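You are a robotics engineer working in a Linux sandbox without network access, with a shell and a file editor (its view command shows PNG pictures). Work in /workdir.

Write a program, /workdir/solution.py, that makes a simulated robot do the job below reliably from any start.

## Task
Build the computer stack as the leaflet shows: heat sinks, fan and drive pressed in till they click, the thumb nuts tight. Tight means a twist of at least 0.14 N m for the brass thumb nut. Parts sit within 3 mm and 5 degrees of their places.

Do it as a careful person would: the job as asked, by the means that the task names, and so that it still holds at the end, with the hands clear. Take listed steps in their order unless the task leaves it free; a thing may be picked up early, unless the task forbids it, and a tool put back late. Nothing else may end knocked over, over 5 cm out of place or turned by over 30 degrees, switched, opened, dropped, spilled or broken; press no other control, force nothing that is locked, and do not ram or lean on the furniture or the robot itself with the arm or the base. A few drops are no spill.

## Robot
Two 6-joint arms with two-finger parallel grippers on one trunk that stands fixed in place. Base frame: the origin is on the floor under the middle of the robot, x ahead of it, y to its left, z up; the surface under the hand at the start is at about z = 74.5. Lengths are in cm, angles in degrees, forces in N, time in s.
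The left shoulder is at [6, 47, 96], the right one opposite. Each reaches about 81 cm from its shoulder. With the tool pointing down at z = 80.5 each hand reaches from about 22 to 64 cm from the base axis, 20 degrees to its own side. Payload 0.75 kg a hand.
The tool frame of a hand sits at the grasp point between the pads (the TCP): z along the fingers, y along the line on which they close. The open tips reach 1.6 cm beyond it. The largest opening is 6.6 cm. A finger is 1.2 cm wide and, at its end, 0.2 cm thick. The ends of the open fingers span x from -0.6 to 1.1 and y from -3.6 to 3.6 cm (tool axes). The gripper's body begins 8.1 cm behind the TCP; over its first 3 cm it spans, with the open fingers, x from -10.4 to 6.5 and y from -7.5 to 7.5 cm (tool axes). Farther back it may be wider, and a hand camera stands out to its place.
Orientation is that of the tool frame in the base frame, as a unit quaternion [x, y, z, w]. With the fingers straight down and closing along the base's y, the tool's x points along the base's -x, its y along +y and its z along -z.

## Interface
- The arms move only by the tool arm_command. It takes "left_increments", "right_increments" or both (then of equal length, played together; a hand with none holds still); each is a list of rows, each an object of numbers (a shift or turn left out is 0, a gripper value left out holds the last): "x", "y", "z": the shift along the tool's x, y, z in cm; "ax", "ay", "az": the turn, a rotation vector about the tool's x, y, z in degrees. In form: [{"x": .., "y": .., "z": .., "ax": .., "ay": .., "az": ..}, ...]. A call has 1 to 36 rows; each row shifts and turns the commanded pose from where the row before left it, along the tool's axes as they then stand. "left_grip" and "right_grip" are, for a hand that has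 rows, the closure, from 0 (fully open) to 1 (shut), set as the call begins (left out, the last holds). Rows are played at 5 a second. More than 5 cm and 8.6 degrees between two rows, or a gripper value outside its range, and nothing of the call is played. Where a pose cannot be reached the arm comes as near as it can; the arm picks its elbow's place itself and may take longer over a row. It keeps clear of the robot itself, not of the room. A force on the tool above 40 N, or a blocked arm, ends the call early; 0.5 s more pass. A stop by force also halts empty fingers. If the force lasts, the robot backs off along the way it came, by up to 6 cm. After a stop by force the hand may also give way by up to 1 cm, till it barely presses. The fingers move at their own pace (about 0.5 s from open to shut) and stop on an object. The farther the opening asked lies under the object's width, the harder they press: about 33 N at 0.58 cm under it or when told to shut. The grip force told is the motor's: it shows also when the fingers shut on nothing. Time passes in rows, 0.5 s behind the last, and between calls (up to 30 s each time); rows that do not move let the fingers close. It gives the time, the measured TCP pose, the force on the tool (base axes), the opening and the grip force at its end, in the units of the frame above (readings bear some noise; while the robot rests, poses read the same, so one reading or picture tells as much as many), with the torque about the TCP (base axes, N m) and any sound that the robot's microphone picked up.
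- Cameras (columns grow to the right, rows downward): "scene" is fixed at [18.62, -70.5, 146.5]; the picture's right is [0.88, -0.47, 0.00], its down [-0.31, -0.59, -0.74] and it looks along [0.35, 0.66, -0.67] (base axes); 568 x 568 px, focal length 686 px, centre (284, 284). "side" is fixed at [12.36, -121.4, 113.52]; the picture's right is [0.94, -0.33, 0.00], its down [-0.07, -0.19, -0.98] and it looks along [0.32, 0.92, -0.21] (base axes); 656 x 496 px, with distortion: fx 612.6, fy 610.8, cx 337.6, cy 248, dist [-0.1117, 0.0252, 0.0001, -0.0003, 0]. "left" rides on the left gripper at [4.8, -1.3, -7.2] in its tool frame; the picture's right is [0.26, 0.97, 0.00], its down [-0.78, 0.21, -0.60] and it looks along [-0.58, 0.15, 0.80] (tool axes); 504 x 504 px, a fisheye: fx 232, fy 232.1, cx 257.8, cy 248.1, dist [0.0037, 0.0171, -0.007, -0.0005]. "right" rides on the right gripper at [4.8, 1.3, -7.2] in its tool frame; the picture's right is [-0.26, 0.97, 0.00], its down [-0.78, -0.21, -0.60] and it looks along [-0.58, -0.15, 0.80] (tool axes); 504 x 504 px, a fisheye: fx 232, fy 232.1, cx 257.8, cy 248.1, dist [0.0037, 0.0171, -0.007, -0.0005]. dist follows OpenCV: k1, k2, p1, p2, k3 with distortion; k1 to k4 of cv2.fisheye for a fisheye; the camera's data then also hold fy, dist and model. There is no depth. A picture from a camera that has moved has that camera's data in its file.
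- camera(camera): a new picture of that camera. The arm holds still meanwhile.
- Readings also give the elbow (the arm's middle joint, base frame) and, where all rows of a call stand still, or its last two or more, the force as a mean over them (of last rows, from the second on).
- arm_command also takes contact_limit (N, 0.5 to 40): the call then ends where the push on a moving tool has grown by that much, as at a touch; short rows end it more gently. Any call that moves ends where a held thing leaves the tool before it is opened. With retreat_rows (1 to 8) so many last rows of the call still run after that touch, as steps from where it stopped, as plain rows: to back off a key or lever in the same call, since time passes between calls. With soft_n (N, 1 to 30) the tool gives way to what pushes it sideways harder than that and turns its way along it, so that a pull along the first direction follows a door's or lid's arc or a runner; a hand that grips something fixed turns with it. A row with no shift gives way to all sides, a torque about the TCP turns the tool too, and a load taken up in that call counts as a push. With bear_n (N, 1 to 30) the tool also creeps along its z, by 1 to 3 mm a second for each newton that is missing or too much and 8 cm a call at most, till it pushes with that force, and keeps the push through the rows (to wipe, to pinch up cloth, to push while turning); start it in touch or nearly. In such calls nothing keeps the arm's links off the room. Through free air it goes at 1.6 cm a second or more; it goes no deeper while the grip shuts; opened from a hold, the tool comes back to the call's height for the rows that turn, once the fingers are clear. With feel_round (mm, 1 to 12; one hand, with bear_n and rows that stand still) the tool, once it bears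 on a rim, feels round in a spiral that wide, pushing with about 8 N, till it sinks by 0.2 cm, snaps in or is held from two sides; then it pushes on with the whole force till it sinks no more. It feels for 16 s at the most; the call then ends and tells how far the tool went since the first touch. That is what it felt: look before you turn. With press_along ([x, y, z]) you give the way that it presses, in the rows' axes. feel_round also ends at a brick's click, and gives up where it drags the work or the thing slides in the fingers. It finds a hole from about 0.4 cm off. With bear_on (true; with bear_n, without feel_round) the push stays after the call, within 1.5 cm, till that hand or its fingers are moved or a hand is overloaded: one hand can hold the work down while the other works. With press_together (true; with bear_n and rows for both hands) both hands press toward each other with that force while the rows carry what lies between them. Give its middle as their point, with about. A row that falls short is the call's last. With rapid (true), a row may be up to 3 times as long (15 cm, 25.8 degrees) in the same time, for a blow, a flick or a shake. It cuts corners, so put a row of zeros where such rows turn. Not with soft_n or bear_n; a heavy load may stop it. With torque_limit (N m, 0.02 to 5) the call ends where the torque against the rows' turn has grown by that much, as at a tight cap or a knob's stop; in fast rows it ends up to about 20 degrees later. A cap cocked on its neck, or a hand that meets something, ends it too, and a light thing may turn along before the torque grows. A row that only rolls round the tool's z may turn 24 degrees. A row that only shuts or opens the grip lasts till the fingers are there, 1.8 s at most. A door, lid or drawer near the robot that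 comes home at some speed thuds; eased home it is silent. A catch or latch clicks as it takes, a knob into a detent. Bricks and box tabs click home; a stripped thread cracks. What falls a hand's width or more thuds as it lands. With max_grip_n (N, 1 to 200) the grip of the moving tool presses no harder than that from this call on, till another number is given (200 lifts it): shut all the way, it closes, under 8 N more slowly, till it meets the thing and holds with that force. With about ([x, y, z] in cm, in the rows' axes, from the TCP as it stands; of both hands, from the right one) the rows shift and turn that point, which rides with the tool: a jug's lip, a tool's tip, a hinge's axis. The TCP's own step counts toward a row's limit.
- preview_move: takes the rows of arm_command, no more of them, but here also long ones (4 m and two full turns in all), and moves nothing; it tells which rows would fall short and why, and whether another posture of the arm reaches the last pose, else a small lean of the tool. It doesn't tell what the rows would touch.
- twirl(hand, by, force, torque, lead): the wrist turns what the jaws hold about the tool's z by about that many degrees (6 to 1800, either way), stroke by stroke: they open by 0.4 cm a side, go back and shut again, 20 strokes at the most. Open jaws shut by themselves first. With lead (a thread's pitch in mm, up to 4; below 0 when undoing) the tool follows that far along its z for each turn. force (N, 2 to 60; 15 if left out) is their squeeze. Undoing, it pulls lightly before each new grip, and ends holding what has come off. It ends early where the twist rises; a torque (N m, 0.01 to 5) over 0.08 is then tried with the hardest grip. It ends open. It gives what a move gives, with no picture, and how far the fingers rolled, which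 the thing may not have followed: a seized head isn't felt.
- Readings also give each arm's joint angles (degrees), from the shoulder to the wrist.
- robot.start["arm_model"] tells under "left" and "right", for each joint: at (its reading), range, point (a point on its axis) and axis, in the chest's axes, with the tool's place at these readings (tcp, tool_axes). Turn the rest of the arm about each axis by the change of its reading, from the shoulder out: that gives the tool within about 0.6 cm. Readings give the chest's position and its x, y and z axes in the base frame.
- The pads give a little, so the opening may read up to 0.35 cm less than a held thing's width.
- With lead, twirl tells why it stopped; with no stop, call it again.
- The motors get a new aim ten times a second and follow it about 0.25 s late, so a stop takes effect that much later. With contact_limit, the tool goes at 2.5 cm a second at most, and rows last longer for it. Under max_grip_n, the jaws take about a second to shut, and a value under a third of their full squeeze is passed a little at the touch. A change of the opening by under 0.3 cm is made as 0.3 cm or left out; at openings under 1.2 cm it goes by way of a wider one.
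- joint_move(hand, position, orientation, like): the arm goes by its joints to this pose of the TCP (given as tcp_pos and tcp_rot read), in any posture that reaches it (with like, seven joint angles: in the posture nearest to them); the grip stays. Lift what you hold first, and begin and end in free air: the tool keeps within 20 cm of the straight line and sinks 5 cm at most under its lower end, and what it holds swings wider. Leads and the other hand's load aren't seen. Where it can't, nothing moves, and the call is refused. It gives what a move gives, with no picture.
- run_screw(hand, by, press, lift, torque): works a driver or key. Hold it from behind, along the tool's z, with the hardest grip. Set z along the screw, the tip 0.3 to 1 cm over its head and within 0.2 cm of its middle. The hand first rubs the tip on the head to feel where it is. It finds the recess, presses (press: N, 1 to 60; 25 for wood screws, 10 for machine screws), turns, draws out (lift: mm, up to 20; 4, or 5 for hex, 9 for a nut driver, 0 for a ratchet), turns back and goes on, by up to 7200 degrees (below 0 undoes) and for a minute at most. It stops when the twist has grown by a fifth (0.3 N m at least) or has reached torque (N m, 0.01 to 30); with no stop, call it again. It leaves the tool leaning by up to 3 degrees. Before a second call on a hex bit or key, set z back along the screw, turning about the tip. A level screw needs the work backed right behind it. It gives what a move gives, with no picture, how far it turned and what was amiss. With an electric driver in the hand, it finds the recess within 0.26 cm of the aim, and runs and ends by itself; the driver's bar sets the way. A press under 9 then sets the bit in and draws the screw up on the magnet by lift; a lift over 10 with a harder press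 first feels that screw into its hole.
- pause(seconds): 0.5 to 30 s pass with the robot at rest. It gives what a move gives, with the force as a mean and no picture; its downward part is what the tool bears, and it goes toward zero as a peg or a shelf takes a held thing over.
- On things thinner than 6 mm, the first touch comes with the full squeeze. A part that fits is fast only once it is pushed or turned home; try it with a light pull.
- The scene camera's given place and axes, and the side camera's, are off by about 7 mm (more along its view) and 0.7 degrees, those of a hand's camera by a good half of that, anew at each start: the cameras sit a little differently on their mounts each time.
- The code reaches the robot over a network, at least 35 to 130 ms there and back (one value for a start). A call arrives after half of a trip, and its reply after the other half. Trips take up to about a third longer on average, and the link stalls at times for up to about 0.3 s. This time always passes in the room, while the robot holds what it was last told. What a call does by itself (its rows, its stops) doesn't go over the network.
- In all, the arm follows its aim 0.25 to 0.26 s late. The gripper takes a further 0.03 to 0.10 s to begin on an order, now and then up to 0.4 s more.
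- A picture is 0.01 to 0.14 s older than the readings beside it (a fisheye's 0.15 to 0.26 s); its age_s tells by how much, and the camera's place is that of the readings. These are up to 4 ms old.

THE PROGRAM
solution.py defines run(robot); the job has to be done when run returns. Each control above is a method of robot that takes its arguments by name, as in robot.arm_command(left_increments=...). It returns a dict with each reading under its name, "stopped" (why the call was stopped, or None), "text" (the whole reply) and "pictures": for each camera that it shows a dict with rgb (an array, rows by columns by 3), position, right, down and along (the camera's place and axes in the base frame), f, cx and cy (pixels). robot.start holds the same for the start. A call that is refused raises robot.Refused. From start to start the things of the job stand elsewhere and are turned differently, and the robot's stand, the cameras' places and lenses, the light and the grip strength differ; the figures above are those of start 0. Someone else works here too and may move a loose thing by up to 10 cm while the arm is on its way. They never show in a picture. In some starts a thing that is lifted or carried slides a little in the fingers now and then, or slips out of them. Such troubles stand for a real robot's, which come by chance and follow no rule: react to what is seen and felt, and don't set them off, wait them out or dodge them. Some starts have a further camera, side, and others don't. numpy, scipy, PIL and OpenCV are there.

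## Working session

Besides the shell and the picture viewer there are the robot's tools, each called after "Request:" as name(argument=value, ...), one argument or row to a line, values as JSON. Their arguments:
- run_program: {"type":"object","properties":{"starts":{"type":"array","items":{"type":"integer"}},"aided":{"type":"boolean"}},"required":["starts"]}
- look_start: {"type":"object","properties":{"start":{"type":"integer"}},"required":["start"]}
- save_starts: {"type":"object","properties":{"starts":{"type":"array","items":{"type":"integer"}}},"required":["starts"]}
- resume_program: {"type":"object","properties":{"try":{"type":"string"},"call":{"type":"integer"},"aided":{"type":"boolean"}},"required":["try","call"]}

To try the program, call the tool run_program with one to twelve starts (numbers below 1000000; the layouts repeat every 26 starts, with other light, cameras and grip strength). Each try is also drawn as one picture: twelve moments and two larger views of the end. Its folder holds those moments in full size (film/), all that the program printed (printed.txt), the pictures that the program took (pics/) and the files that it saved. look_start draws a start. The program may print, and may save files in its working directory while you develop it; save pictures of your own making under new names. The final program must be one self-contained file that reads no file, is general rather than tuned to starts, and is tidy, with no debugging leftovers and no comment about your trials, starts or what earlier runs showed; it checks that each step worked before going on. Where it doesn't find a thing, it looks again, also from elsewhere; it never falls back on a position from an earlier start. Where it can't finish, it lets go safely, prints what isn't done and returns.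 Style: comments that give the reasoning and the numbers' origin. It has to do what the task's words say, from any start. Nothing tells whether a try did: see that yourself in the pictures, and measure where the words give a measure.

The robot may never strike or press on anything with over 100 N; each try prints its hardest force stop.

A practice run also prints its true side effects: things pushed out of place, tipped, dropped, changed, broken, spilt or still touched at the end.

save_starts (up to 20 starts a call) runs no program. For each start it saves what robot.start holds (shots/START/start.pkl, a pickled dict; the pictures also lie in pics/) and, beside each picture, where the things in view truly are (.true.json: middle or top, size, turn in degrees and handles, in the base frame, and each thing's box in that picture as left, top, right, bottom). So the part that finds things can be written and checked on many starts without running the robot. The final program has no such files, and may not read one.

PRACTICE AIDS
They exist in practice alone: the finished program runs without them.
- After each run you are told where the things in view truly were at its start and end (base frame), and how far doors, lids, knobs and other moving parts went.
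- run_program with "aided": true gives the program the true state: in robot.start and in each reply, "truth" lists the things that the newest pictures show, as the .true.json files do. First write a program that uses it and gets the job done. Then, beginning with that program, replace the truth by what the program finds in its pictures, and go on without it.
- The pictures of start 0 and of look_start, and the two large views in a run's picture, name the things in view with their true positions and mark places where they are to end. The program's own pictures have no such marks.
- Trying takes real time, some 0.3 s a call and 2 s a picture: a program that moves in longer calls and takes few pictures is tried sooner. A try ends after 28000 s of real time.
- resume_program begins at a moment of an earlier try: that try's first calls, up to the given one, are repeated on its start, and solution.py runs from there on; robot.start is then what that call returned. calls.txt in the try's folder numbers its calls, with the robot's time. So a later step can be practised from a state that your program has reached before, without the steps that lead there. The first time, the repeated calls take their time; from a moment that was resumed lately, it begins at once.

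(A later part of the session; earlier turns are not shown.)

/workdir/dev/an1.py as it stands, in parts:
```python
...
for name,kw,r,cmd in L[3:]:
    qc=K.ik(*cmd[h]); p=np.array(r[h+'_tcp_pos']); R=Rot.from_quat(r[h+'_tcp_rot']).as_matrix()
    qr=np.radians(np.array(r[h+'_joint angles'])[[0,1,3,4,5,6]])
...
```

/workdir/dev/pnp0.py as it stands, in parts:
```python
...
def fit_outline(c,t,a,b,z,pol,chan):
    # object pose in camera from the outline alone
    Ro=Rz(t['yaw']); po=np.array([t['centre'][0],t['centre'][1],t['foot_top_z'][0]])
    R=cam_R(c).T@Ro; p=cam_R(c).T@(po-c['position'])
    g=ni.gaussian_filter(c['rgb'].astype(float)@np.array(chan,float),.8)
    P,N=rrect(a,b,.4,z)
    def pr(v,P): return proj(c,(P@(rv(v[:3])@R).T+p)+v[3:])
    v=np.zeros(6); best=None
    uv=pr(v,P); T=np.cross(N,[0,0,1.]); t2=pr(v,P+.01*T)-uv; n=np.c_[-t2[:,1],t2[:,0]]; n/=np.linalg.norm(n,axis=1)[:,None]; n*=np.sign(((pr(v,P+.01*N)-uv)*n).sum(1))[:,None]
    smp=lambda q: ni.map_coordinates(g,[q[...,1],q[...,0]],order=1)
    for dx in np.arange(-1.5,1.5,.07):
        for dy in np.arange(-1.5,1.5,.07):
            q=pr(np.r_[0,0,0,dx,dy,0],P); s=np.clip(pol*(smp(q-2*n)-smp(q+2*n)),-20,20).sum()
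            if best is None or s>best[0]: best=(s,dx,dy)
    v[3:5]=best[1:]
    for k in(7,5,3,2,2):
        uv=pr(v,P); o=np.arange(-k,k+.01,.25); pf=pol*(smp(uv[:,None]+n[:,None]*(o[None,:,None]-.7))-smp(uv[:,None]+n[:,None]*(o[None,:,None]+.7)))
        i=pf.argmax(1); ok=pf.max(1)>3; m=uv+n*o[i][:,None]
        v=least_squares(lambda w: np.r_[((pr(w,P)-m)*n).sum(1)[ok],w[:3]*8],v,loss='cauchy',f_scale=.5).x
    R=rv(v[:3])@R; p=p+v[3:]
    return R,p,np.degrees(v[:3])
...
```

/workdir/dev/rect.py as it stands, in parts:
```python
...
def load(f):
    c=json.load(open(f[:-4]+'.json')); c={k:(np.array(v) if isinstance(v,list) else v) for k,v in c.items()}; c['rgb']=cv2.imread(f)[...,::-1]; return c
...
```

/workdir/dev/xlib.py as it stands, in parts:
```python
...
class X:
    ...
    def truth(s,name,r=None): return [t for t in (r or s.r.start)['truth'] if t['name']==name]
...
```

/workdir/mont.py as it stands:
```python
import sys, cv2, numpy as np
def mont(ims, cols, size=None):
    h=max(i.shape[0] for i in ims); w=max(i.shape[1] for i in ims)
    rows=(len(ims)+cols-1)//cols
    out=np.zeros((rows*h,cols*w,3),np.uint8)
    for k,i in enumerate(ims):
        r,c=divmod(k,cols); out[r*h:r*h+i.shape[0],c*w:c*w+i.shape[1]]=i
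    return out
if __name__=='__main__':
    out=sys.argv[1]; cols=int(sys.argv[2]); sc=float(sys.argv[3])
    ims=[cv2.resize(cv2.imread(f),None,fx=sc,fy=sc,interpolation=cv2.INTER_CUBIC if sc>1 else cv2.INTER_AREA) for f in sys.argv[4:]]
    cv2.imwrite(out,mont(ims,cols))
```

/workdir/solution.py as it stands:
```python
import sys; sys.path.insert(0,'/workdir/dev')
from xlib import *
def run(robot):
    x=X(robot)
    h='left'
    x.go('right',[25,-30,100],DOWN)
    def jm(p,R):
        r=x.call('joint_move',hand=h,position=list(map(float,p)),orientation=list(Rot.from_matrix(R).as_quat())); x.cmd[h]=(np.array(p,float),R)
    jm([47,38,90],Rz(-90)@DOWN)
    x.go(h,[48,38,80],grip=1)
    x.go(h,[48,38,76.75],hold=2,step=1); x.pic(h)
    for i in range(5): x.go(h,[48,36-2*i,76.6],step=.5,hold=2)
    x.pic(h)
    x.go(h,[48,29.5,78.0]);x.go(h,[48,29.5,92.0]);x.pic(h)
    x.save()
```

View /workdir/v/a.png

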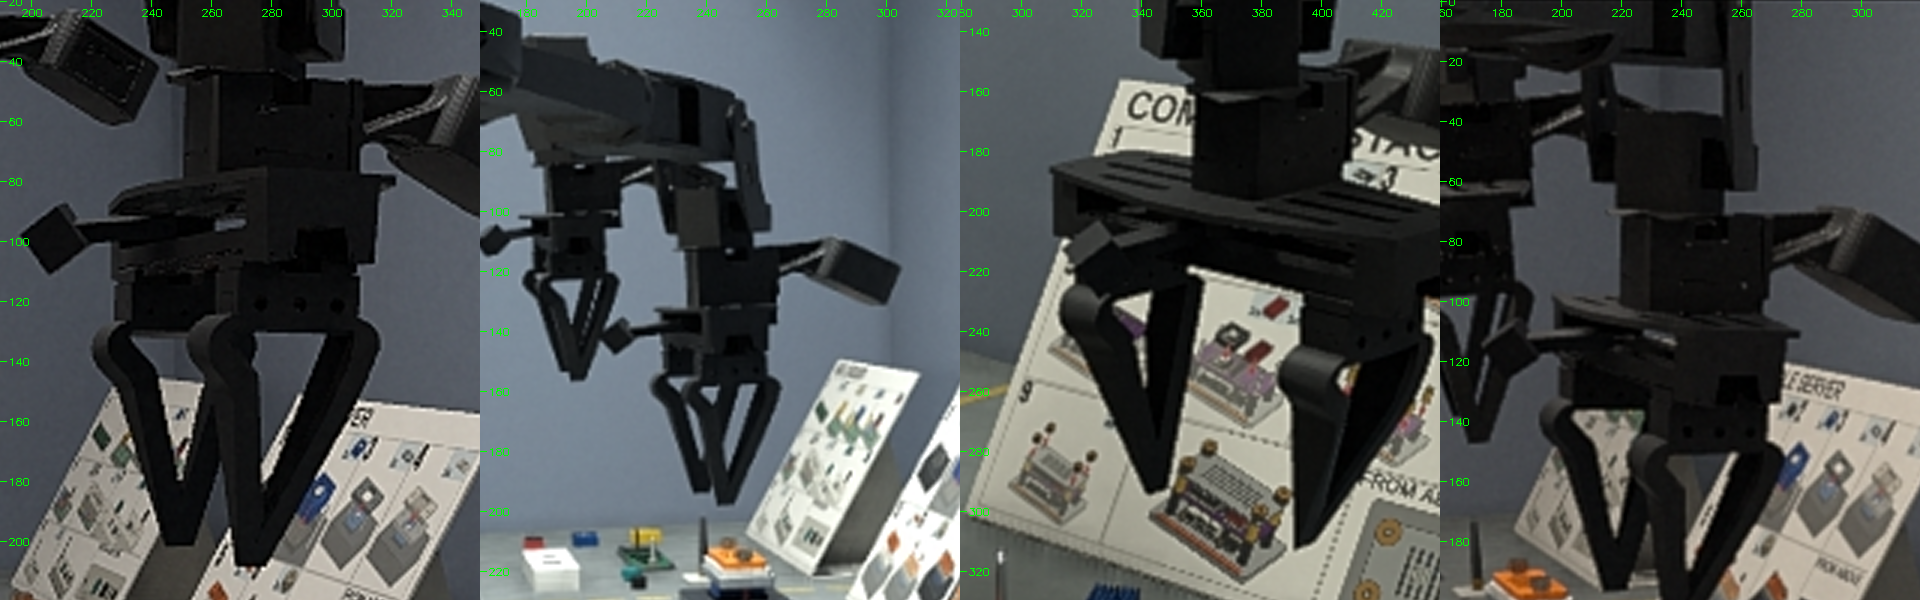

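```bash
cd /workdir; mkdir -p src
cat > src/a_geometry.py <<'E'
import cv2
import numpy as np
from scipy import ndimage
from scipy.optimize import least_squares
from scipy.spatial.transform import Rotation

# ---------------------------------------------------------------------------
# Poses: 4 x 4 matrices, lengths in cm
# ---------------------------------------------------------------------------

DEG = np.pi / 180
UP = np.array([0.0, 0.0, 1.0])


def turn(vector):
    """The rotation matrix of a rotation vector in radians."""
    return cv2.Rodrigues(np.asarray(vector, float))[0]


def turn_vector(rotation):
    return Rotation.from_matrix(rotation).as_rotvec()


def about_z(degrees):
    return turn([0, 0, degrees * DEG])


def pose(rotation=np.eye(3), place=(0, 0, 0)):
    matrix = np.eye(4)
    matrix[:3, :3] = rotation
    matrix[:3, 3] = place
    return matrix


def shift(x=0.0, y=0.0, z=0.0):
    return pose(place=(x, y, z))


def inverse(matrix):
    return pose(matrix[:3, :3].T, -matrix[:3, :3].T @ matrix[:3, 3])


def apply(matrix, points):
    return np.asarray(points, float) @ matrix[:3, :3].T + matrix[:3, 3]


def from_twist(twist):
    """A pose from three shifts and a rotation vector."""
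    return pose(turn(twist[3:]), twist[:3])


def to_twist(matrix):
    return np.r_[matrix[:3, 3], turn_vector(matrix[:3, :3])]


def spread(shifts, turns):
    """Six standard deviations from cm and degrees (each one number or three)."""
    return np.r_[np.broadcast_to(shifts, 3), np.broadcast_to(turns, 3) * DEG]


def unit(vectors):
    vectors = np.asarray(vectors, float)
    return vectors / (np.linalg.norm(vectors, axis=-1, keepdims=True) + 1e-12)


def length(vector):
    return float(np.linalg.norm(vector))


def wrap(degrees, period=360):
    return (degrees + period / 2) % period - period / 2


def heading(vector):
    return float(np.arctan2(vector[1], vector[0]) / DEG)


def angle_between(a, b):
    return float(np.arccos(np.clip(unit(a) @ unit(b), -1, 1)) / DEG)


def swing(a, b):
    """The shortest rotation that takes direction a to direction b."""
    return turn(unit(np.cross(a, b)) * angle_between(a, b) * DEG)
E
cat > src/b_picture.py <<'E'
# ---------------------------------------------------------------------------
# Pictures and the fitting of edge models
# ---------------------------------------------------------------------------

class Picture:
    """One camera picture, with its lens and the pixels that show the room."""

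    def __init__(self, shot):
        self.rgb = np.asarray(shot["rgb"], np.float32)
        self.focal = np.array([shot["f"], shot.get("fy", shot["f"])])
        self.centre = np.array([shot["cx"], shot["cy"]])
        self.fisheye = shot.get("model") == "fisheye"
        self.dist = np.asarray(shot.get("dist", np.zeros(5)), float)
        axes = np.array([shot["right"], shot["down"], shot["along"]]).T
        self.told = pose(Rotation.from_matrix(axes).as_matrix(), shot["position"])
        self.smooth = cv2.GaussianBlur(self.rgb, (0, 0), 0.6)
        self.free = np.zeros(self.rgb.shape[:2], np.uint8)
        self.free[3:-3, 3:-3] = 1
        if self.fisheye:
            # The lens's image circle has a radius of a little over 260 px.
            rows, columns = np.indices(self.free.shape)
            self.free[np.hypot(columns - self.centre[0], rows - self.centre[1]) > 254] = 0

    def _bend(self, angle):
        square, k = angle * angle, self.dist
        if self.fisheye:
            return 1 + square * (k[0] + square * (k[1] + square * (k[2] + square * k[3])))
        return 1 + square * (k[0] + square * (k[1] + square * k[4]))

    def project(self, points):
        """Pixels of points given in the camera's axes."""
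        across = np.hypot(points[..., 0], points[..., 1]) + 1e-9
        angle = np.minimum(np.arctan2(across, points[..., 2]), 1.6 if self.fisheye else 0.9)
        if not self.fisheye:
            angle = np.tan(angle)
        scale = angle * self._bend(angle) / across
        return points[..., :2] * scale[..., None] * self.focal + self.centre

    def rays(self, pixels):
        """Unit rays of pixels in the camera's axes."""
        flat = (np.asarray(pixels, float) - self.centre) / self.focal
        radius = np.hypot(flat[..., 0], flat[..., 1]) + 1e-9
        angle = radius
        for _ in range(8):
            angle = radius / self._bend(angle)
        if not self.fisheye:
            angle = np.arctan(angle)
        return np.concatenate([flat * (np.sin(angle) / radius)[..., None],
                               np.cos(angle)[..., None]], -1)

    def is_free(self, pixels):
        height, width = self.free.shape
        return self.free[np.clip(np.rint(pixels[..., 1]), 0, height - 1).astype(int),
                         np.clip(np.rint(pixels[..., 0]), 0, width - 1).astype(int)] > 0

    def cover(self, outline, margin=0):
        """Marks what lies in and near a polygon of pixels as hidden."""
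        outline = np.rint(outline).astype(np.int32)
        cv2.fillPoly(self.free, [outline], 0)
        if margin:
            cv2.polylines(self.free, [outline], True, 0, 2 * margin)

    def colours(self, pixels):
        """Interpolated colours at a two-dimensional array of pixels."""
        return cv2.remap(self.smooth, pixels.astype(np.float32), None, cv2.INTER_CUBIC,
                         borderMode=cv2.BORDER_REPLICATE)


# How the colour steps across an edge, going inward: weights of red, green and
# blue. EITHER takes a step of brightness either way.
BRIGHT = np.array([1, 1, 1]) / 3
DARK = -BRIGHT
WARM = np.array([0.55, 0.05, -0.6])
YELLOW = np.array([0.3, 0.3, -0.6])
PURPLE = np.array([0.4, -0.9, 0.5])
RED = np.array([0.6, -0.35, -0.25])
BLUE = np.array([-0.6, 0, 0.6])
EITHER = np.zeros(3)


class Model:
    """A thing's sharp edges, the outlines of its upright rods and its solids.

    Each edge point has a tangent, a direction into the face whose look is
    known, that look, and a weight. The solids hide what lies behind them.
    """

    def __init__(self, step=0.25):
        self.step = step
        self.points = np.zeros((0, 13))
        self.rods = np.zeros((0, 9))
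        self.solids = np.zeros((0, 7))

    def _add(self, points, tangents, inward, look, weight):
        block = np.zeros((len(points), 13))
        block[:, 0:3], block[:, 3:6], block[:, 6:9] = points, tangents, inward
        block[:, 9:12], block[:, 12] = look, weight
        self.points = np.vstack([self.points, block])

    def line(self, a, b, inward, look, weight=1.0, count=None):
        a, b = np.array(a, float), np.array(b, float)
        count = count or max(2, round(length(b - a) / self.step))
        along = (np.arange(count) + 0.5)[:, None] / count
        self._add(a + along * (b - a), unit(b - a), inward, look, weight)

    def rectangle(self, x, y, z, half_x, half_y, look, corner=0.08, weight=1.0):
        for side in (-1, 1):
            self.line((x - half_x + corner, y + side * half_y, z),
                      (x + half_x - corner, y + side * half_y, z), (0, -side, 0), look, weight)
            self.line((x + side * half_x, y - half_y + corner, z),
                      (x + side * half_x, y + half_y - corner, z), (-side, 0, 0), look, weight)

    def circle(self, x, y, z, radius, look, count=16, weight=1.0):
        angles = np.arange(count) * 2 * np.pi / count
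        outward = np.c_[np.cos(angles), np.sin(angles), np.zeros(count)]
        self._add(outward * radius + (x, y, z), np.cross(UP, outward), -outward, look, weight)

    def rod(self, x, y, low, high, radius, look, count=8, weight=1.0):
        for z in low + (np.arange(count) + 0.5) / count * (high - low):
            for side in (-1, 1):
                self.rods = np.vstack([self.rods, [x, y, z, radius, side, *look, weight]])

    def block(self, x, y, low, high, half_x, half_y):
        self.solids = np.vstack([self.solids, [x, y, low, high, half_x, half_y, 0]])

    def drum(self, x, y, low, high, radius):
        self.solids = np.vstack([self.solids, [x, y, low, high, radius, radius, 1]])

    def include(self, other, x=0.0, y=0.0, z=0.0, weight=1.0):
        """Adds another model at an offset; with weight 0 it only hides."""
        self.solids = np.vstack([self.solids, other.solids + [x, y, z, z, 0, 0, 0]])
        if weight:
            for name in ("points", "rods"):
                more = getattr(other, name).copy()
                more[:, :3] += x, y, z
                more[:, -1] *= weight
                setattr(self, name, np.vstack([getattr(self, name), more]))

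    def hides(self, points, eye, swell=-0.02):
        """Which points the solids (grown by swell) hide from the eye."""
        if not len(self.solids):
            return np.zeros(len(points), bool)
        x, y, low, high, half_x, half_y, is_round = self.solids.T
        start = points[:, None] - np.c_[x, y, (low + high) / 2]
        way = (eye - points + 1e-9)[:, None]
        half = np.c_[half_x, half_y, (high - low) / 2] + swell
        first, second = (-half - start) / way, (half - start) / way
        enter = np.minimum(first, second).max(-1)
        leave = np.maximum(first, second).min(-1)
        square = (way[..., :2] ** 2).sum(-1)
        nearest = -(start[..., :2] * way[..., :2]).sum(-1) / square
        room = half[:, 0] ** 2 - (start[..., :2] ** 2).sum(-1) + nearest ** 2 * square
        chord = np.where(room > 0, np.sqrt(np.abs(room) / square), -1)
        enter = np.where(is_round, np.maximum(enter, nearest - chord), enter)
        leave = np.where(is_round, np.minimum(leave, nearest + chord), leave)
        return ((leave > enter) & (leave > 0) & (enter < 1)).any(1)

    def all_edges(self, eye):
        rods = self.rods
        toward = np.c_[eye[:2] - rods[:, :2], np.zeros(len(rods))]
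        sine = np.minimum(rods[:, 3:4] / (np.linalg.norm(toward, axis=1)[:, None] + 1e-9), 1)
        outward = unit(toward) * sine + (np.cross(UP, unit(toward)) * rods[:, 4:5]
                                         * np.sqrt(1 - sine ** 2))
        outline = np.c_[rods[:, :3] + outward * rods[:, 3:4], np.tile(UP, (len(rods), 1)),
                        -outward, rods[:, 5:9]]
        return np.vstack([self.points, outline])


class Sighting:
    """The edges of a model that a picture should show at a given pose."""

    def __init__(self, picture, model, in_camera, covers=(), masked=True):
        edges = model.all_edges(inverse(in_camera)[:3, 3])
        points = apply(in_camera, edges[:, :3])
        pixels = picture.project(points)
        along = picture.project(points + 0.01 * edges[:, 3:6] @ in_camera[:3, :3].T) - pixels
        inward = picture.project(points + 0.01 * edges[:, 6:9] @ in_camera[:3, :3].T) - pixels
        normals = unit(along)[:, ::-1] * (-1, 1)
        normals *= np.where((normals * inward).sum(1) < 0, -1, 1)[:, None]
        shown = ~model.hides(edges[:, :3], inverse(in_camera)[:3, 3])
        # An edge that points at the camera (within 12 degrees) has no usable direction.
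        shown &= np.abs((unit(points) * (edges[:, 3:6] @ in_camera[:3, :3].T)).sum(1)) < 0.978
        if masked:
            shown &= picture.is_free(pixels)
        for other, other_in_camera in covers:
            to_other = inverse(other_in_camera)
            shown &= ~other.hides(apply(to_other, points), to_other[:3, 3], swell=0.1)
        self.picture, self.shown = picture, shown
        self.points, self.pixels, self.normals = points[shown], pixels[shown], normals[shown]
        self.looks, self.weights = edges[shown, 9:12], edges[shown, 12]

    def slopes(self, pivot):
        """How the pixels move with a twist along and about the pivot's axes."""
        arm = self.points - pivot[:3, 3]
        moves = [np.broadcast_to(axis, arm.shape) for axis in pivot[:3, :3].T]
        moves += [np.cross(axis, arm) for axis in pivot[:3, :3].T]
        return np.stack([(self.picture.project(self.points + 1e-4 * move) - self.pixels) / 1e-4
                         for move in moves], -1)

    def _steps(self, differences):
        """The wanted colour step out of differences shaped (points, ..., 3)."""
        looks = self.looks.reshape((-1,) + (1,) * (differences.ndim - 2) + (3,))
        return np.where(looks.any(-1), (differences * looks).sum(-1),
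                        np.abs(differences.mean(-1)) * 0.7)

    def match(self, reach):
        """The offset in px to the best edge along each normal, and its step."""
        offsets = np.arange(-reach - 1.5, reach + 1.51, 0.5)
        line = self.pixels[:, None] + offsets[:, None] * self.normals[:, None]
        beside = self.normals[:, None, ::-1] * (-1, 1)
        profile = sum(self.picture.colours(line + k * beside) for k in (-1, 0, 1)) / 3
        steps = self._steps(profile[:, 4:] - profile[:, :-4])
        offsets, inner = offsets[3:-3], steps[:, 1:-1]
        peaks = (inner >= steps[:, :-2]) & (inner > steps[:, 2:]) & (inner > 0)
        # A near edge is preferred to a stronger one farther off.
        merit = peaks * np.sqrt(np.abs(inner)) * np.exp(-0.5 * (offsets / reach) ** 2)
        best, each = merit.argmax(1), np.arange(len(merit))
        before, top, after = (steps[each, best + k] for k in range(3))
        fine = 0.25 * (after - before) / np.maximum(2 * top - before - after, 1e-6)
        return offsets[best] + np.clip(fine, -0.5, 0.5), top * (merit[each, best] > 0)

    def scores(self, moves):
        """How well the edges agree with the picture after each of many pixel moves.

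        A point scores up to 1 where the colour steps across the edge as it
        should and not along it, so clutter scores little.
        """
        pixels = self.pixels[:, None] + moves
        height, width = self.picture.free.shape
        columns = np.clip(np.rint(pixels[..., 0]), 0, width - 1).astype(int)
        rows = np.clip(np.rint(pixels[..., 1]), 0, height - 1).astype(int)
        if not hasattr(self.picture, "gradients"):
            blurred = cv2.GaussianBlur(self.picture.rgb, (0, 0), 1.0)
            self.picture.gradients = [
                cv2.Sobel(blurred, -1, *order, scale=0.25) * self.picture.free[..., None]
                for order in ((1, 0), (0, 1))]
        right, down = (gradient[rows, columns] for gradient in self.picture.gradients)
        x, y = (self.normals[:, k, None, None].astype(np.float32) for k in (0, 1))
        across, along = self._steps(right * x + down * y), self._steps(down * x - right * y)
        agreement = np.maximum(across, -0.3 * np.abs(across)) / (
            np.hypot(across, 2 * along) + 8)
        return self.weights @ agreement


class Fit:
    """A model's pose in a picture, found from a guess and its uncertainty.

    The guess may be off by sigma (six standard deviations) along and about
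    the axes of the pivot, a pose in the camera's frame.
    """

    def __init__(self, picture, model, guess, pivot, sigma, covers=()):
        self.picture, self.model, self.covers = picture, model, covers
        self.guess, self.pivot, self.sigma = guess, pivot, np.asarray(sigma, float)
        self.twist = np.zeros(6)
        self.covariance = np.diag(self.sigma ** 2)
        self.support = self.found = self.expected = 0.0

    @property
    def pose(self):
        return self.pivot @ from_twist(self.twist) @ inverse(self.pivot) @ self.guess

    def sighting(self, masked=True):
        sighting = Sighting(self.picture, self.model, self.pose, self.covers, masked)
        return sighting, sighting.slopes(self.pivot @ shift(*self.twist[:3]))

    def candidates(self, spans, count=4, pitch=1.5):
        """The best twists on a grid within +-spans, in steps of about pitch px."""
        sighting, slopes = self.sighting()
        if len(slopes) < 6:
            return [self.twist]
        rates = np.sqrt((slopes ** 2).sum(1).mean(0))
        halves = np.minimum(np.rint(np.asarray(spans) * rates / pitch), 22).astype(int)
        grid = np.stack(np.meshgrid(*[np.linspace(-span, span, 2 * half + 1) if half else [0]
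                                      for span, half in zip(spans, halves)], indexing="ij"), -1)
        flat = grid.reshape(-1, 6)
        scores = np.concatenate([
            sighting.scores((slopes @ part.T).transpose(0, 2, 1))
            for part in np.array_split(flat, 1 + len(flat) // 1500)]).reshape(grid.shape[:-1])
        tops = np.flatnonzero(scores == ndimage.maximum_filter(scores, 3, mode="nearest"))
        return [self.twist + flat[k] for k in tops[np.argsort(-scores.flat[tops])][:count]]

    def refine(self, reaches=(3, 2, 2, 1.5)):
        for reach in reaches:
            sighting, slopes = self.sighting()
            if len(slopes) < 6:
                self.support = self.found = self.expected = 0.0
                return self
            offsets, steps = sighting.match(reach)
            slopes = np.einsum("nk,nkj->nj", sighting.normals, slopes)
            # Steps of under some 6 grey levels drown in the grain. Neighbouring points
            # share their errors, so each counts as if it were good to 0.7 px only.
            trust = sighting.weights * steps ** 2 / (steps ** 2 + 60)
            change = np.zeros(6)
            for width in (reach, reach / 2, max(reach / 4, 0.5)):
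                misses = offsets - slopes @ change
                weights = trust / (1 + (misses / width) ** 2) ** 2 / 0.7 ** 2
                information = (slopes.T * weights) @ slopes + np.diag(self.sigma ** -2)
                change = np.linalg.solve(
                    information, (slopes.T * weights) @ offsets - self.twist / self.sigma ** 2)
            self.twist = self.twist + change
        self.covariance = np.linalg.inv(information)
        self.expected = sighting.weights.sum()
        self.found = trust @ np.exp(-0.5 * ((offsets - slopes @ change) / 0.6) ** 2)
        self.support = self.found / self.expected
        return self

    def merit(self):
        return self.found - 0.15 * self.expected - 0.5 * np.sum((self.twist / self.sigma) ** 2)

    def search(self, spans, count=4, pitch=1.5):
        """Refines the best grid candidates and keeps the one that fits best."""
        results = []
        for twist in self.candidates(spans, count, pitch):
            self.twist = twist
            self.refine((4, 3, 2))
            results.append((self.merit(), self.twist))
        self.twist = max(results, key=lambda result: result[0])[1]
        return self.refine((2, 1.5))

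    def doubt(self, point):
        """The 3 x 3 covariance of a point of the model, in the model's axes."""
        axes = self.pivot[:3, :3]
        arm = apply(self.pose, point) - apply(self.pivot, self.twist[:3])
        slopes = self.pose[:3, :3].T @ np.c_[axes, np.cross(axes.T, arm).T]
        return slopes @ self.covariance @ slopes.T
E
cat > dev/core.py <<'E'
# loads the src modules into one namespace for offline work
import glob,pickle,sys,json,time,os
sys.path.insert(0,'/workdir')
for _f in sorted(glob.glob('/workdir/src/*.py')): exec(compile(open(_f).read(),_f,'exec'),globals())
from mont import mont
np.set_printoptions(precision=2,suppress=True,linewidth=200)
def draw(fits,sc=3,box=None,pic=None,gain=1.0):
    pic=pic or fits[0].picture
    S=[f.sighting()[0] for f in fits]
    px=np.vstack([s.pixels for s in S]+[np.zeros((0,2))])
    if box is None:
        if len(px): box=np.r_[px.min(0)-12,px.max(0)+12]
        else: box=[0,0,504,504]
    x0,y0,x1,y1=[int(v) for v in box]
    if sc>20: sc=sc/max(x1-x0,y1-y0)
    M=np.array([[sc,0,-(x0-.5)*sc-.5],[0,sc,-(y0-.5)*sc-.5]])
    rgb=255*(pic.rgb/255)**(1/gain)
    im=cv2.warpAffine(np.ascontiguousarray(rgb[...,::-1]).astype(np.uint8),M,(int((x1-x0)*sc),int((y1-y0)*sc)),flags=cv2.INTER_CUBIC)
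    for s in S:
        if len(s.pixels)<1: continue
        o,st=s.match(1.5)
        for p,a,b in zip(s.pixels@M[:,:2].T+M[:,2],o,st):
            cv2.circle(im,(int(p[0]*8),int(p[1]*8)),8,(0,220,0) if abs(a)<.7 and b>5 else (0,0,255),-1,cv2.LINE_AA,3)
    return im
def label(im,t):
    cv2.putText(im,t,(3,14),0,.45,(0,0,0),3); cv2.putText(im,t,(3,14),0,.45,(0,255,255),1); return im
def tpose(t): return pose(about_z(t['yaw']),[t['centre'][0],t['centre'][1],t['foot_top_z'][0]])
def rpose(r,h): return pose(Rotation.from_quat(r[h+'_tcp_rot']).as_matrix(),r[h+'_tcp_pos'])
E
cat > dev/geo.py <<'E'
# offline: joint fit of model dimensions over many views
from core import *
def joint(make,G,names,fits,rounds=3,reach=1.5):
    for it in range(rounds):
        m=make(G); data=[]
        for f in fits:
            f.model=m; f.refine((2,1.5)); s,J=f.sighting(); o,st=s.match(reach); eye=inverse(f.pose)[:3,3]
            cols=[]
            for n in names:
                g=dict(G); g[n]+=1e-4; e=make(g).all_edges(eye)[s.shown]
                cols.append(((f.picture.project(apply(f.pose,e[:,:3]))-s.pixels)*s.normals).sum(1)/1e-4)
            data.append((np.einsum('nk,nkj->nj',s.normals,J),np.array(cols).T,o,s.weights*st**2/(st**2+60),f))
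        d=np.zeros(len(names)); ch=[np.zeros(6)]*len(fits)
        for wd in(1.5,1,.6,.6):
            H=np.eye(len(names))/.3**2; b=np.zeros(len(names)); keep=[]
            for (A,B,o,tr,f),c in zip(data,ch):
                w=tr/(1+((o-A@c-B@d)/wd)**2)**2/.5
                Ai=np.linalg.inv((A.T*w)@A+np.diag(f.sigma**-2)); AB=(A.T*w)@B; a=(A.T*w)@o-f.twist/f.sigma**2
                H+=(B.T*w)@B-AB.T@Ai@AB; b+=(B.T*w)@o-AB.T@Ai@a; keep.append((Ai,AB,a))
            d=np.linalg.solve(H,b); ch=[Ai@(a-AB@d) for Ai,AB,a in keep]
        for n,x in zip(names,d): G[n]+=x
        for f,c in zip(fits,ch): f.twist=f.twist+c
    m=make(G)
    for f in fits: f.model=m; f.refine((1.5,))
    print(' '.join(f'{n}={G[n]:.3f}({s:.3f})' for n,s in zip(names,np.sqrt(np.diag(np.linalg.inv(H))))))
    print('support',np.array([f.support for f in fits]))
def darkmask(p):
    d=(cv2.GaussianBlur(p.rgb.max(2),(0,0),1.5)<55).astype(np.uint8); d=cv2.morphologyEx(d,cv2.MORPH_OPEN,np.ones((7,7)))
    n,l=cv2.connectedComponents(d); m=(l==l[495,252])|(l==l[2,2]); p.free[cv2.dilate(m.astype(np.uint8),np.ones((7,7)))>0]=0; return p
E
cat > dev/geo_frame.py <<'E'
from geo import *
def make(G):
    m=Model(); g=type('g',(),G)
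    m.rectangle(0,0,g.t,g.a,g.b,BRIGHT,corner=.6); m.block(0,0,0,g.t,g.a,g.b)
    m.line((-6.3,g.s0,g.t),(6.3,g.s0,g.t),(0,1,0),WARM);m.line((-6.3,g.s1,g.t),(6.3,g.s1,g.t),(0,-1,0),WARM)
    for s in(-1,1):
        m.line((s*g.sx,-3.85,g.t),(s*g.sx,-3.35,g.t),(-s,0,0),WARM,count=4)
        for u in(-1,1):
            m.rod(s*g.px,u*g.py,g.t+.3,g.t+5.8,g.pr,DARK,count=14); m.drum(s*g.px,u*g.py,g.t,g.t+g.ph-.5,g.pr)
            m.circle(s*g.px,u*g.py,g.t+g.ph,g.tr,EITHER,count=10)
            x=g.x0 if s<0 else g.x1; y=g.y0 if u<0 else g.y1
            m.circle(x,y,g.t,g.hr,WARM,count=12); m.drum(x,y,g.t,g.t+g.hh,g.hr)
            m.circle(x,y,g.t+g.hh,g.hr,WARM,count=12)
    return m
G=dict(t=.9,a=7.5,b=4.2,s0=-3.95,s1=-3.25,sx=6.7,px=5.6,py=2.2,pr=.25,ph=6.5,tr=.16,x0=-3.8,x1=2.0,y0=-2.4,y1=2.4,hr=.3,hh=.5)
L=pickle.load(open('runs/005_start15/log.pkl','rb')); C=[r['pictures']['left'] for n,kw,r,c in L if n=='camera']
tr={t['name']:t for t in L[0][2]['truth']}
fits=[]
for i in range(1,14):
    p=darkmask(Picture(C[i])); g=inverse(p.told)@tpose(tr['stack frame'])
    f=Fit(p,make(G),g,g,spread(1.5,5)); t=time.time(); f.search(spread([1.5,1.5,.8],[0,0,8]),pitch=3,count=8); print(i,f.twist[:3],f.twist[3:]/DEG,round(f.support,2),round(time.time()-t,1)); fits.append(f)
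joint(make,G,['s0','s1','sx','px','py','pr','ph','tr','x0','x1','y0','y1','hr','hh','b'],fits,6)
for f in fits: print(f.twist[:3],f.twist[3:]/DEG)
cv2.imwrite('v/a.png',mont([draw([fits[i]],640) for i in(0,2,4,6,10,12)],3))
E
cd /workdir; python3 dev/geo_frame.py
```

```text
1 [ 0.02 -0.32 -0.44] [-1.04 -3.09 -4.95] 0.7 1.2
2 [ 0.14 -0.61 -0.49] [-1.25 -3.15 -4.91] 0.7 1.2
3 [ 0.48 -0.73 -0.57] [-1.25 -3.22 -4.86] 0.69 1.8
4 [ 0.84 -0.57 -0.69] [-0.93 -2.68 -5.08] 0.7 1.8
5 [ 1.1  -0.21 -0.72] [-0.53 -2.66 -5.22] 0.68 2.0
6 [ 1.08  0.21 -0.78] [-0.59 -2.55 -5.3 ] 0.66 2.0
7 [ 0.77  0.46 -0.74] [-0.58 -2.67 -5.34] 0.69 2.1
8 [ 1.39  0.02 -0.72] [-0.5  -2.74 -4.89] 0.73 0.7
9 [ 1.18 -0.83 -0.64] [-1.09 -3.46 -4.4 ] 0.77 0.7
10 [ 0.32 -0.57 -0.45] [-1.17 -3.22 -4.53] 0.75 0.7
11 [-1.32  0.17 -0.68] [-2.2  -2.08 -6.15] 0.66 1.0
12 [-0.95 -0.   -0.64] [-1.32 -2.31 -6.07] 0.55 0.8
13 [-0.47  0.17 -0.68] [-0.59 -2.33 -6.18] 0.67 0.9
s0=-3.982(0.004) s1=-3.310(0.003) sx=6.579(0.009) px=5.600(0.006) py=2.199(0.003) pr=0.275(0.002) ph=6.266(0.013) tr=0.190(0.003) x0=-3.816(0.007) x1=1.998(0.006) y0=-2.317(0.006) y1=2.287(0.006) hr=0.291(0.003) hh=0.440(0.017) b=4.215(0.002)
support [0.88 0.86 0.85 0.89 0.87 0.87 0.87 0.87 0.88 0.88 0.75 0.61 0.72]
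[ 0.02 -0.31 -0.5 ] [-1.15 -2.92 -5.  ]
[ 0.15 -0.61 -0.54] [-1.07 -2.92 -4.96]
[ 0.5  -0.72 -0.61] [-0.98 -2.99 -4.91]
[ 0.84 -0.56 -0.73] [-0.8  -2.96 -5.01]
[ 1.09 -0.2  -0.77] [-0.66 -2.93 -5.21]
[ 1.07  0.22 -0.82] [-0.61 -2.83 -5.35]
[ 0.77  0.48 -0.77] [-0.66 -2.77 -5.4 ]
[ 1.4   0.03 -0.78] [-0.59 -2.95 -4.94]
[ 1.19 -0.81 -0.68] [-0.87 -3.2  -4.45]
[ 0.33 -0.56 -0.51] [-1.23 -3.07 -4.61]
[-1.3   0.31 -0.53] [-0.86 -2.21 -5.93]
[-0.95  0.04 -0.61] [-0.81 -2.47 -5.97]
[-0.45  0.1  -0.76] [-0.54 -2.55 -5.97]
```

View /workdir/v/a.png

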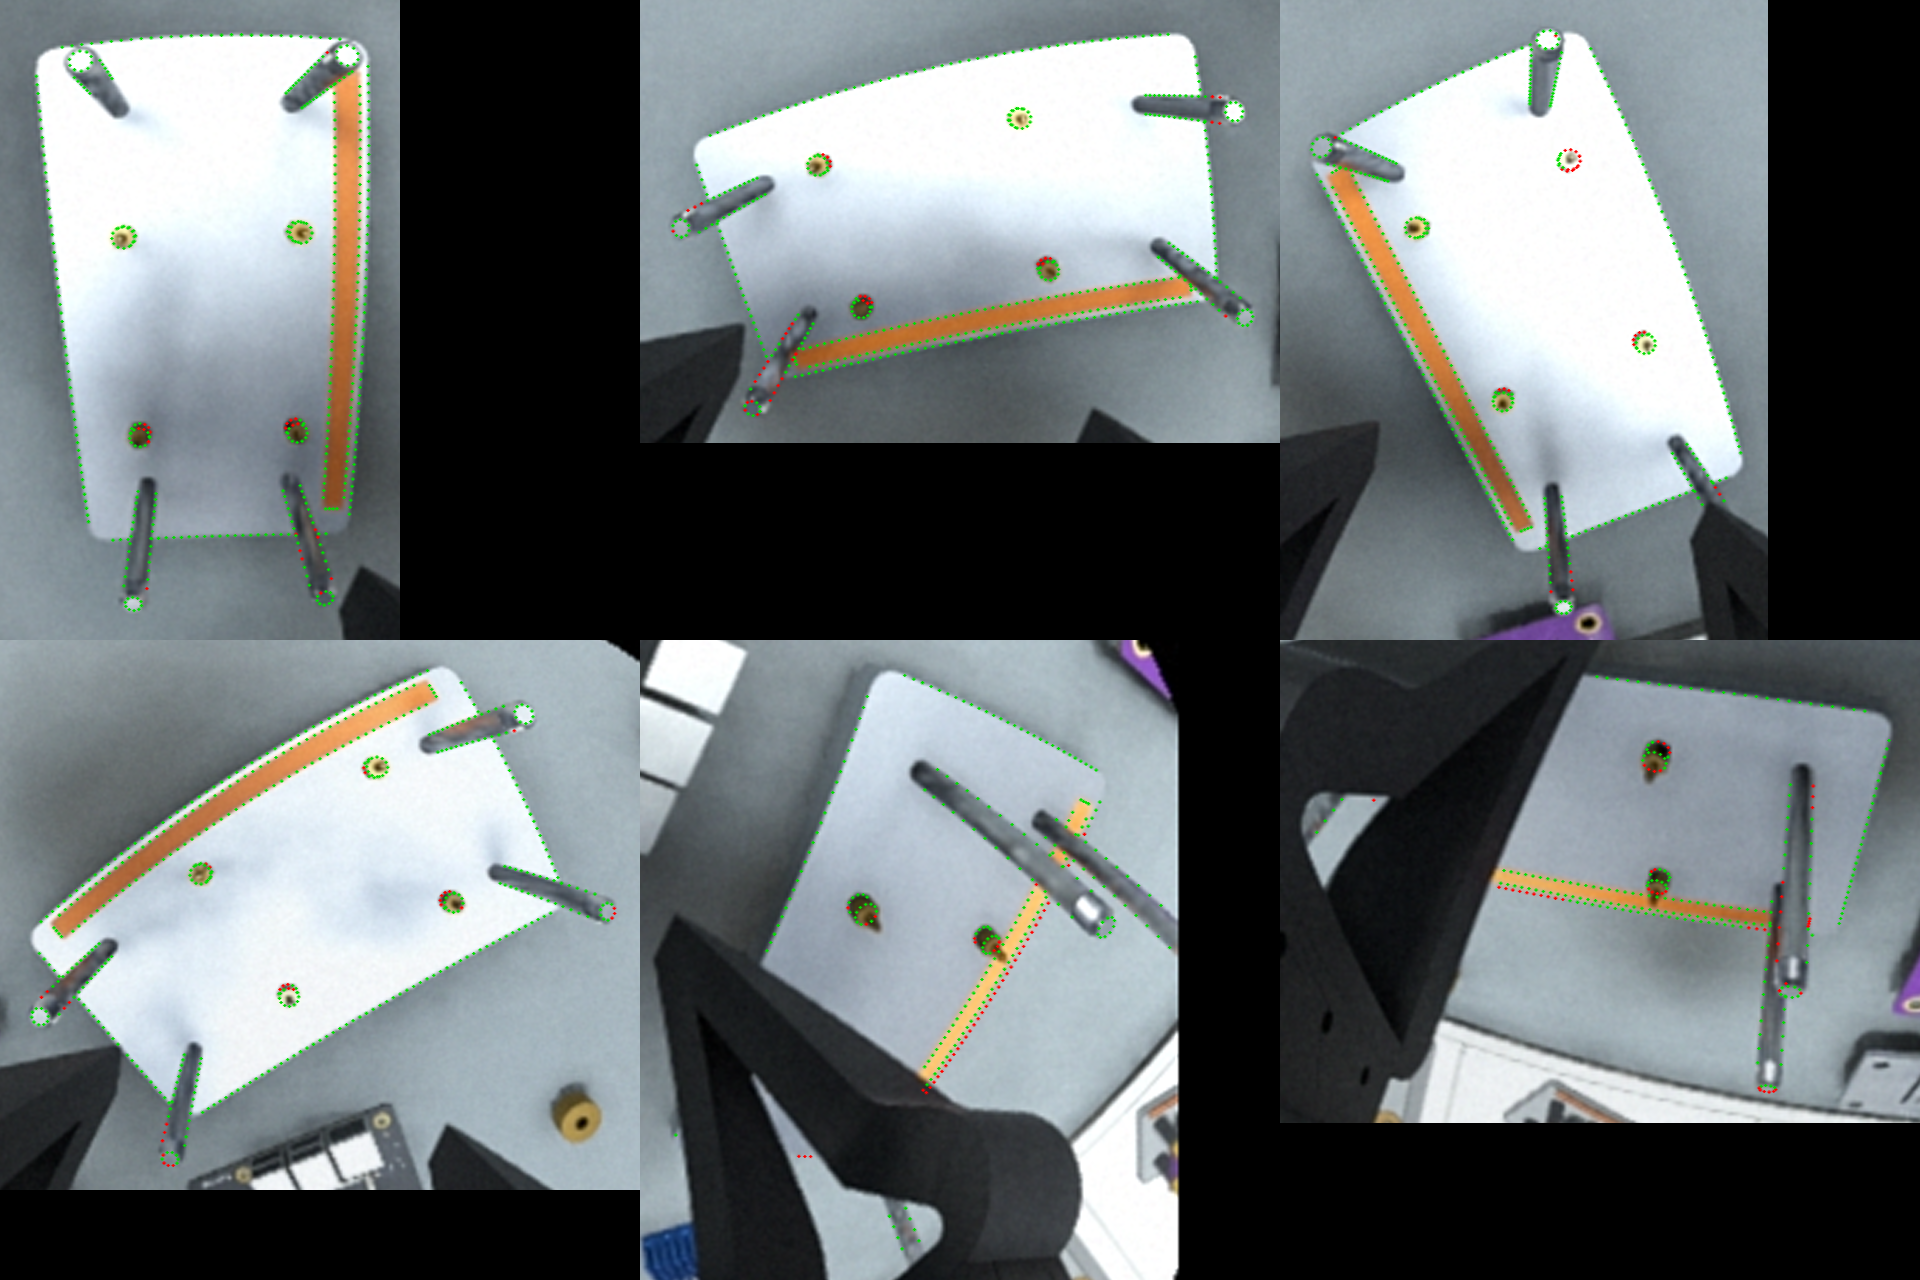

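```bash
cd /workdir; cat > dev/geo_boards.py <<'E'
from geo import *
def socket(m,x,y,z,h,ox,oy,w):
    m.rectangle(x,y,z+h,ox,oy,BRIGHT,corner=.1); m.rectangle(x,y,z+h-.0,ox-w,oy-w,DARK,corner=.1,weight=.5)
def main(G):
    m=Model(); g=type('g',(),G); t=.2
    m.rectangle(0,0,t,g.a,g.b,DARK,corner=.4); m.block(0,0,0,t,g.a,g.b)
    for x in(g.x0,g.x1):
        for y in(-g.hy,g.hy):
            m.circle(x,y,t,g.ro,WARM+.5*BRIGHT,count=12); m.circle(x,y,t,g.ri,-WARM,count=8)
    socket(m,g.lx,g.ly,t,g.sh,g.lo,g.lo,g.w); socket(m,g.sx,g.sy,t,g.sh,g.so,g.so,g.w)
    for k in(-1,0,1):
        m.rectangle(g.px+k*g.pp,g.py,t+g.ph,g.pa,g.pb,BRIGHT); m.block(g.px+k*g.pp,g.py,t,t+g.ph,g.pa,g.pb)
    return m
def addon(G):
    m=Model(); g=type('g',(),G); t=.2
    m.rectangle(0,0,t,g.a,g.b,PURPLE,corner=.4); m.block(0,0,0,t,g.a,g.b)
    for x in(-5.6,5.6):
        for y in(-2.2,2.2):
            m.circle(x,y,t,g.ro,YELLOW,count=14); m.circle(x,y,t,g.ri,-YELLOW+.5*DARK,count=12)
    m.circle(g.cx,g.cy,t,g.cr,YELLOW,count=36)
    socket(m,g.lx,g.ly,t,g.sh,g.lo,g.lo,g.w); socket(m,g.sx,g.sy,t,g.sh,g.sa,g.sb,g.w)
    m.rectangle(g.px,0,t+g.ph,g.pa,g.pb,-PURPLE); m.block(g.px,0,t,t+g.ph,g.pa,g.pb)
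    return m
def panel(G):
    m=Model(); g=type('g',(),G); t=.3
    m.rectangle(0,0,t,g.a,g.b,BRIGHT,corner=.4); m.block(0,0,0,t,g.a,g.b)
    for x in(-5.6,5.6):
        for y in(-2.2,2.2): m.circle(x,y,t,g.ri,DARK,count=12)
    for k in range(-5,6):
        for s in(-1,1): m.line((k*g.p+s*g.w,-1.4,t),(k*g.p+s*g.w,1.4,t),(-s,0,0),DARK,count=5); m.line((k*g.p-.03,s*g.l,t),(k*g.p+.03,s*g.l,t),(0,-s,0),DARK,count=1)
    return m
L=pickle.load(open('runs/005_start15/log.pkl','rb')); C=[r['pictures']['left'] for n,kw,r,c in L if n=='camera']
tr={t['name']:t for t in L[0][2]['truth']}
ims=[]
for nm,make,G,idx,fixed in(('main board',main,dict(a=4.4,b=2.8,x0=-3.8,x1=2,hy=2.3,ro=.33,ri=.17,lx=-.9,ly=.8,sh=.4,lo=1.55,w=.22,sx=3.2,sy=0.2,so=.95,px=-.9,pp=1.65,py=-2.25,ph=1.5,pa=.73,pb=.75),range(11,18),['a']),
   ('add-on board',addon,dict(a=6.4,b=2.95,ro=.5,ri=.33,cx=-2.3,cy=0,cr=1.75,lx=-2.3,ly=0,sh=.4,lo=2.25,w=.22,sx=2.7,sy=0,sa=1.35,sb=2.35,px=.6,ph=.8,pa=.25,pb=1.85),range(18,25),[]),
   ('vented top panel',panel,dict(a=6.4,b=2.95,ri=.33,p=.7,w=.14,l=1.67),range(25,28),[])):
    fits=[]
    for i in idx:
        p=darkmask(Picture(C[i])) if nm!='main board' else Picture(C[i])
        if nm=='main board': p.free&=darkmask(Picture(C[3])).free
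        g=inverse(p.told)@tpose(tr[nm])
        f=Fit(p,make(G),g,g,spread(1.5,5)); f.twist=np.r_[0,0,-.6,0,0,-5.5*DEG]; f.search(spread([1.5,1.5,.4],[0,0,3]),pitch=2.5,count=8); fits.append(f)
    joint(make,G,[k for k in G if k not in fixed],fits,4,reach=3.5)
    joint(make,G,[k for k in G if k not in fixed],fits,3)
    ims+=[draw([fits[i]],560) for i in(0,2)]
cv2.imwrite('v/a.png',mont(ims,3))
E
python3 dev/geo_boards.py
```

```text
b=2.903(0.005) x0=-3.802(0.006) x1=1.997(0.007) hy=2.298(0.004) ro=0.324(0.003) ri=0.119(0.004) lx=-1.001(0.007) ly=1.004(0.005) sh=0.518(0.018) lo=1.546(0.003) w=0.226(0.004) sx=3.186(0.009) sy=0.201(0.006) so=0.947(0.004) px=-0.845(0.010) pp=1.587(0.006) py=-2.087(0.011) ph=1.535(0.027) pa=0.697(0.003) pb=0.796(0.004)
support [0.81 0.85 0.81 0.78 0.75 0.72 0.79]
b=2.903(0.005) x0=-3.802(0.006) x1=1.998(0.007) hy=2.298(0.004) ro=0.324(0.003) ri=0.119(0.004) lx=-1.000(0.007) ly=1.004(0.005) sh=0.520(0.018) lo=1.546(0.003) w=0.225(0.004) sx=3.186(0.009) sy=0.201(0.006) so=0.947(0.004) px=-0.844(0.010) pp=1.586(0.006) py=-2.086(0.011) ph=1.536(0.027) pa=0.697(0.003) pb=0.796(0.004)
support [0.81 0.85 0.81 0.78 0.75 0.72 0.79]
a=6.398(0.004) b=2.954(0.002) ro=0.496(0.002) ri=0.319(0.003) cx=-2.296(0.005) cy=-0.000(0.004) cr=1.738(0.003) lx=-2.298(0.006) ly=-0.003(0.003) sh=0.396(0.013) lo=2.246(0.003) w=0.229(0.003) sx=2.702(0.005) sy=-0.004(0.004) sa=1.345(0.003) sb=2.345(0.004) px=0.607(0.006) ph=0.809(0.038) pa=0.244(0.004) pb=1.793(0.011)
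support [0.86 0.88 0.89 0.85 0.84 0.79 0.83]
a=6.398(0.004) b=2.954(0.002) ro=0.496(0.002) ri=0.319(0.003) cx=-2.296(0.005) cy=-0.000(0.004) cr=1.738(0.003) lx=-2.298(0.006) ly=-0.003(0.003) sh=0.396(0.013) lo=2.246(0.003) w=0.230(0.003) sx=2.702(0.005) sy=-0.004(0.004) sa=1.345(0.003) sb=2.345(0.004) px=0.607(0.006) ph=0.808(0.038) pa=0.244(0.004) pb=1.793(0.011)
support [0.86 0.88 0.89 0.85 0.84 0.79 0.83]
a=6.410(0.008) b=2.961(0.004) ri=0.337(0.004) p=0.700(0.001) w=0.133(0.002) l=1.662(0.005)
support [0.87 0.86 0.89]
a=6.410(0.008) b=2.961(0.004) ri=0.337(0.004) p=0.700(0.001) w=0.133(0.002) l=1.662(0.005)
support [0.87 0.86 0.89]
```

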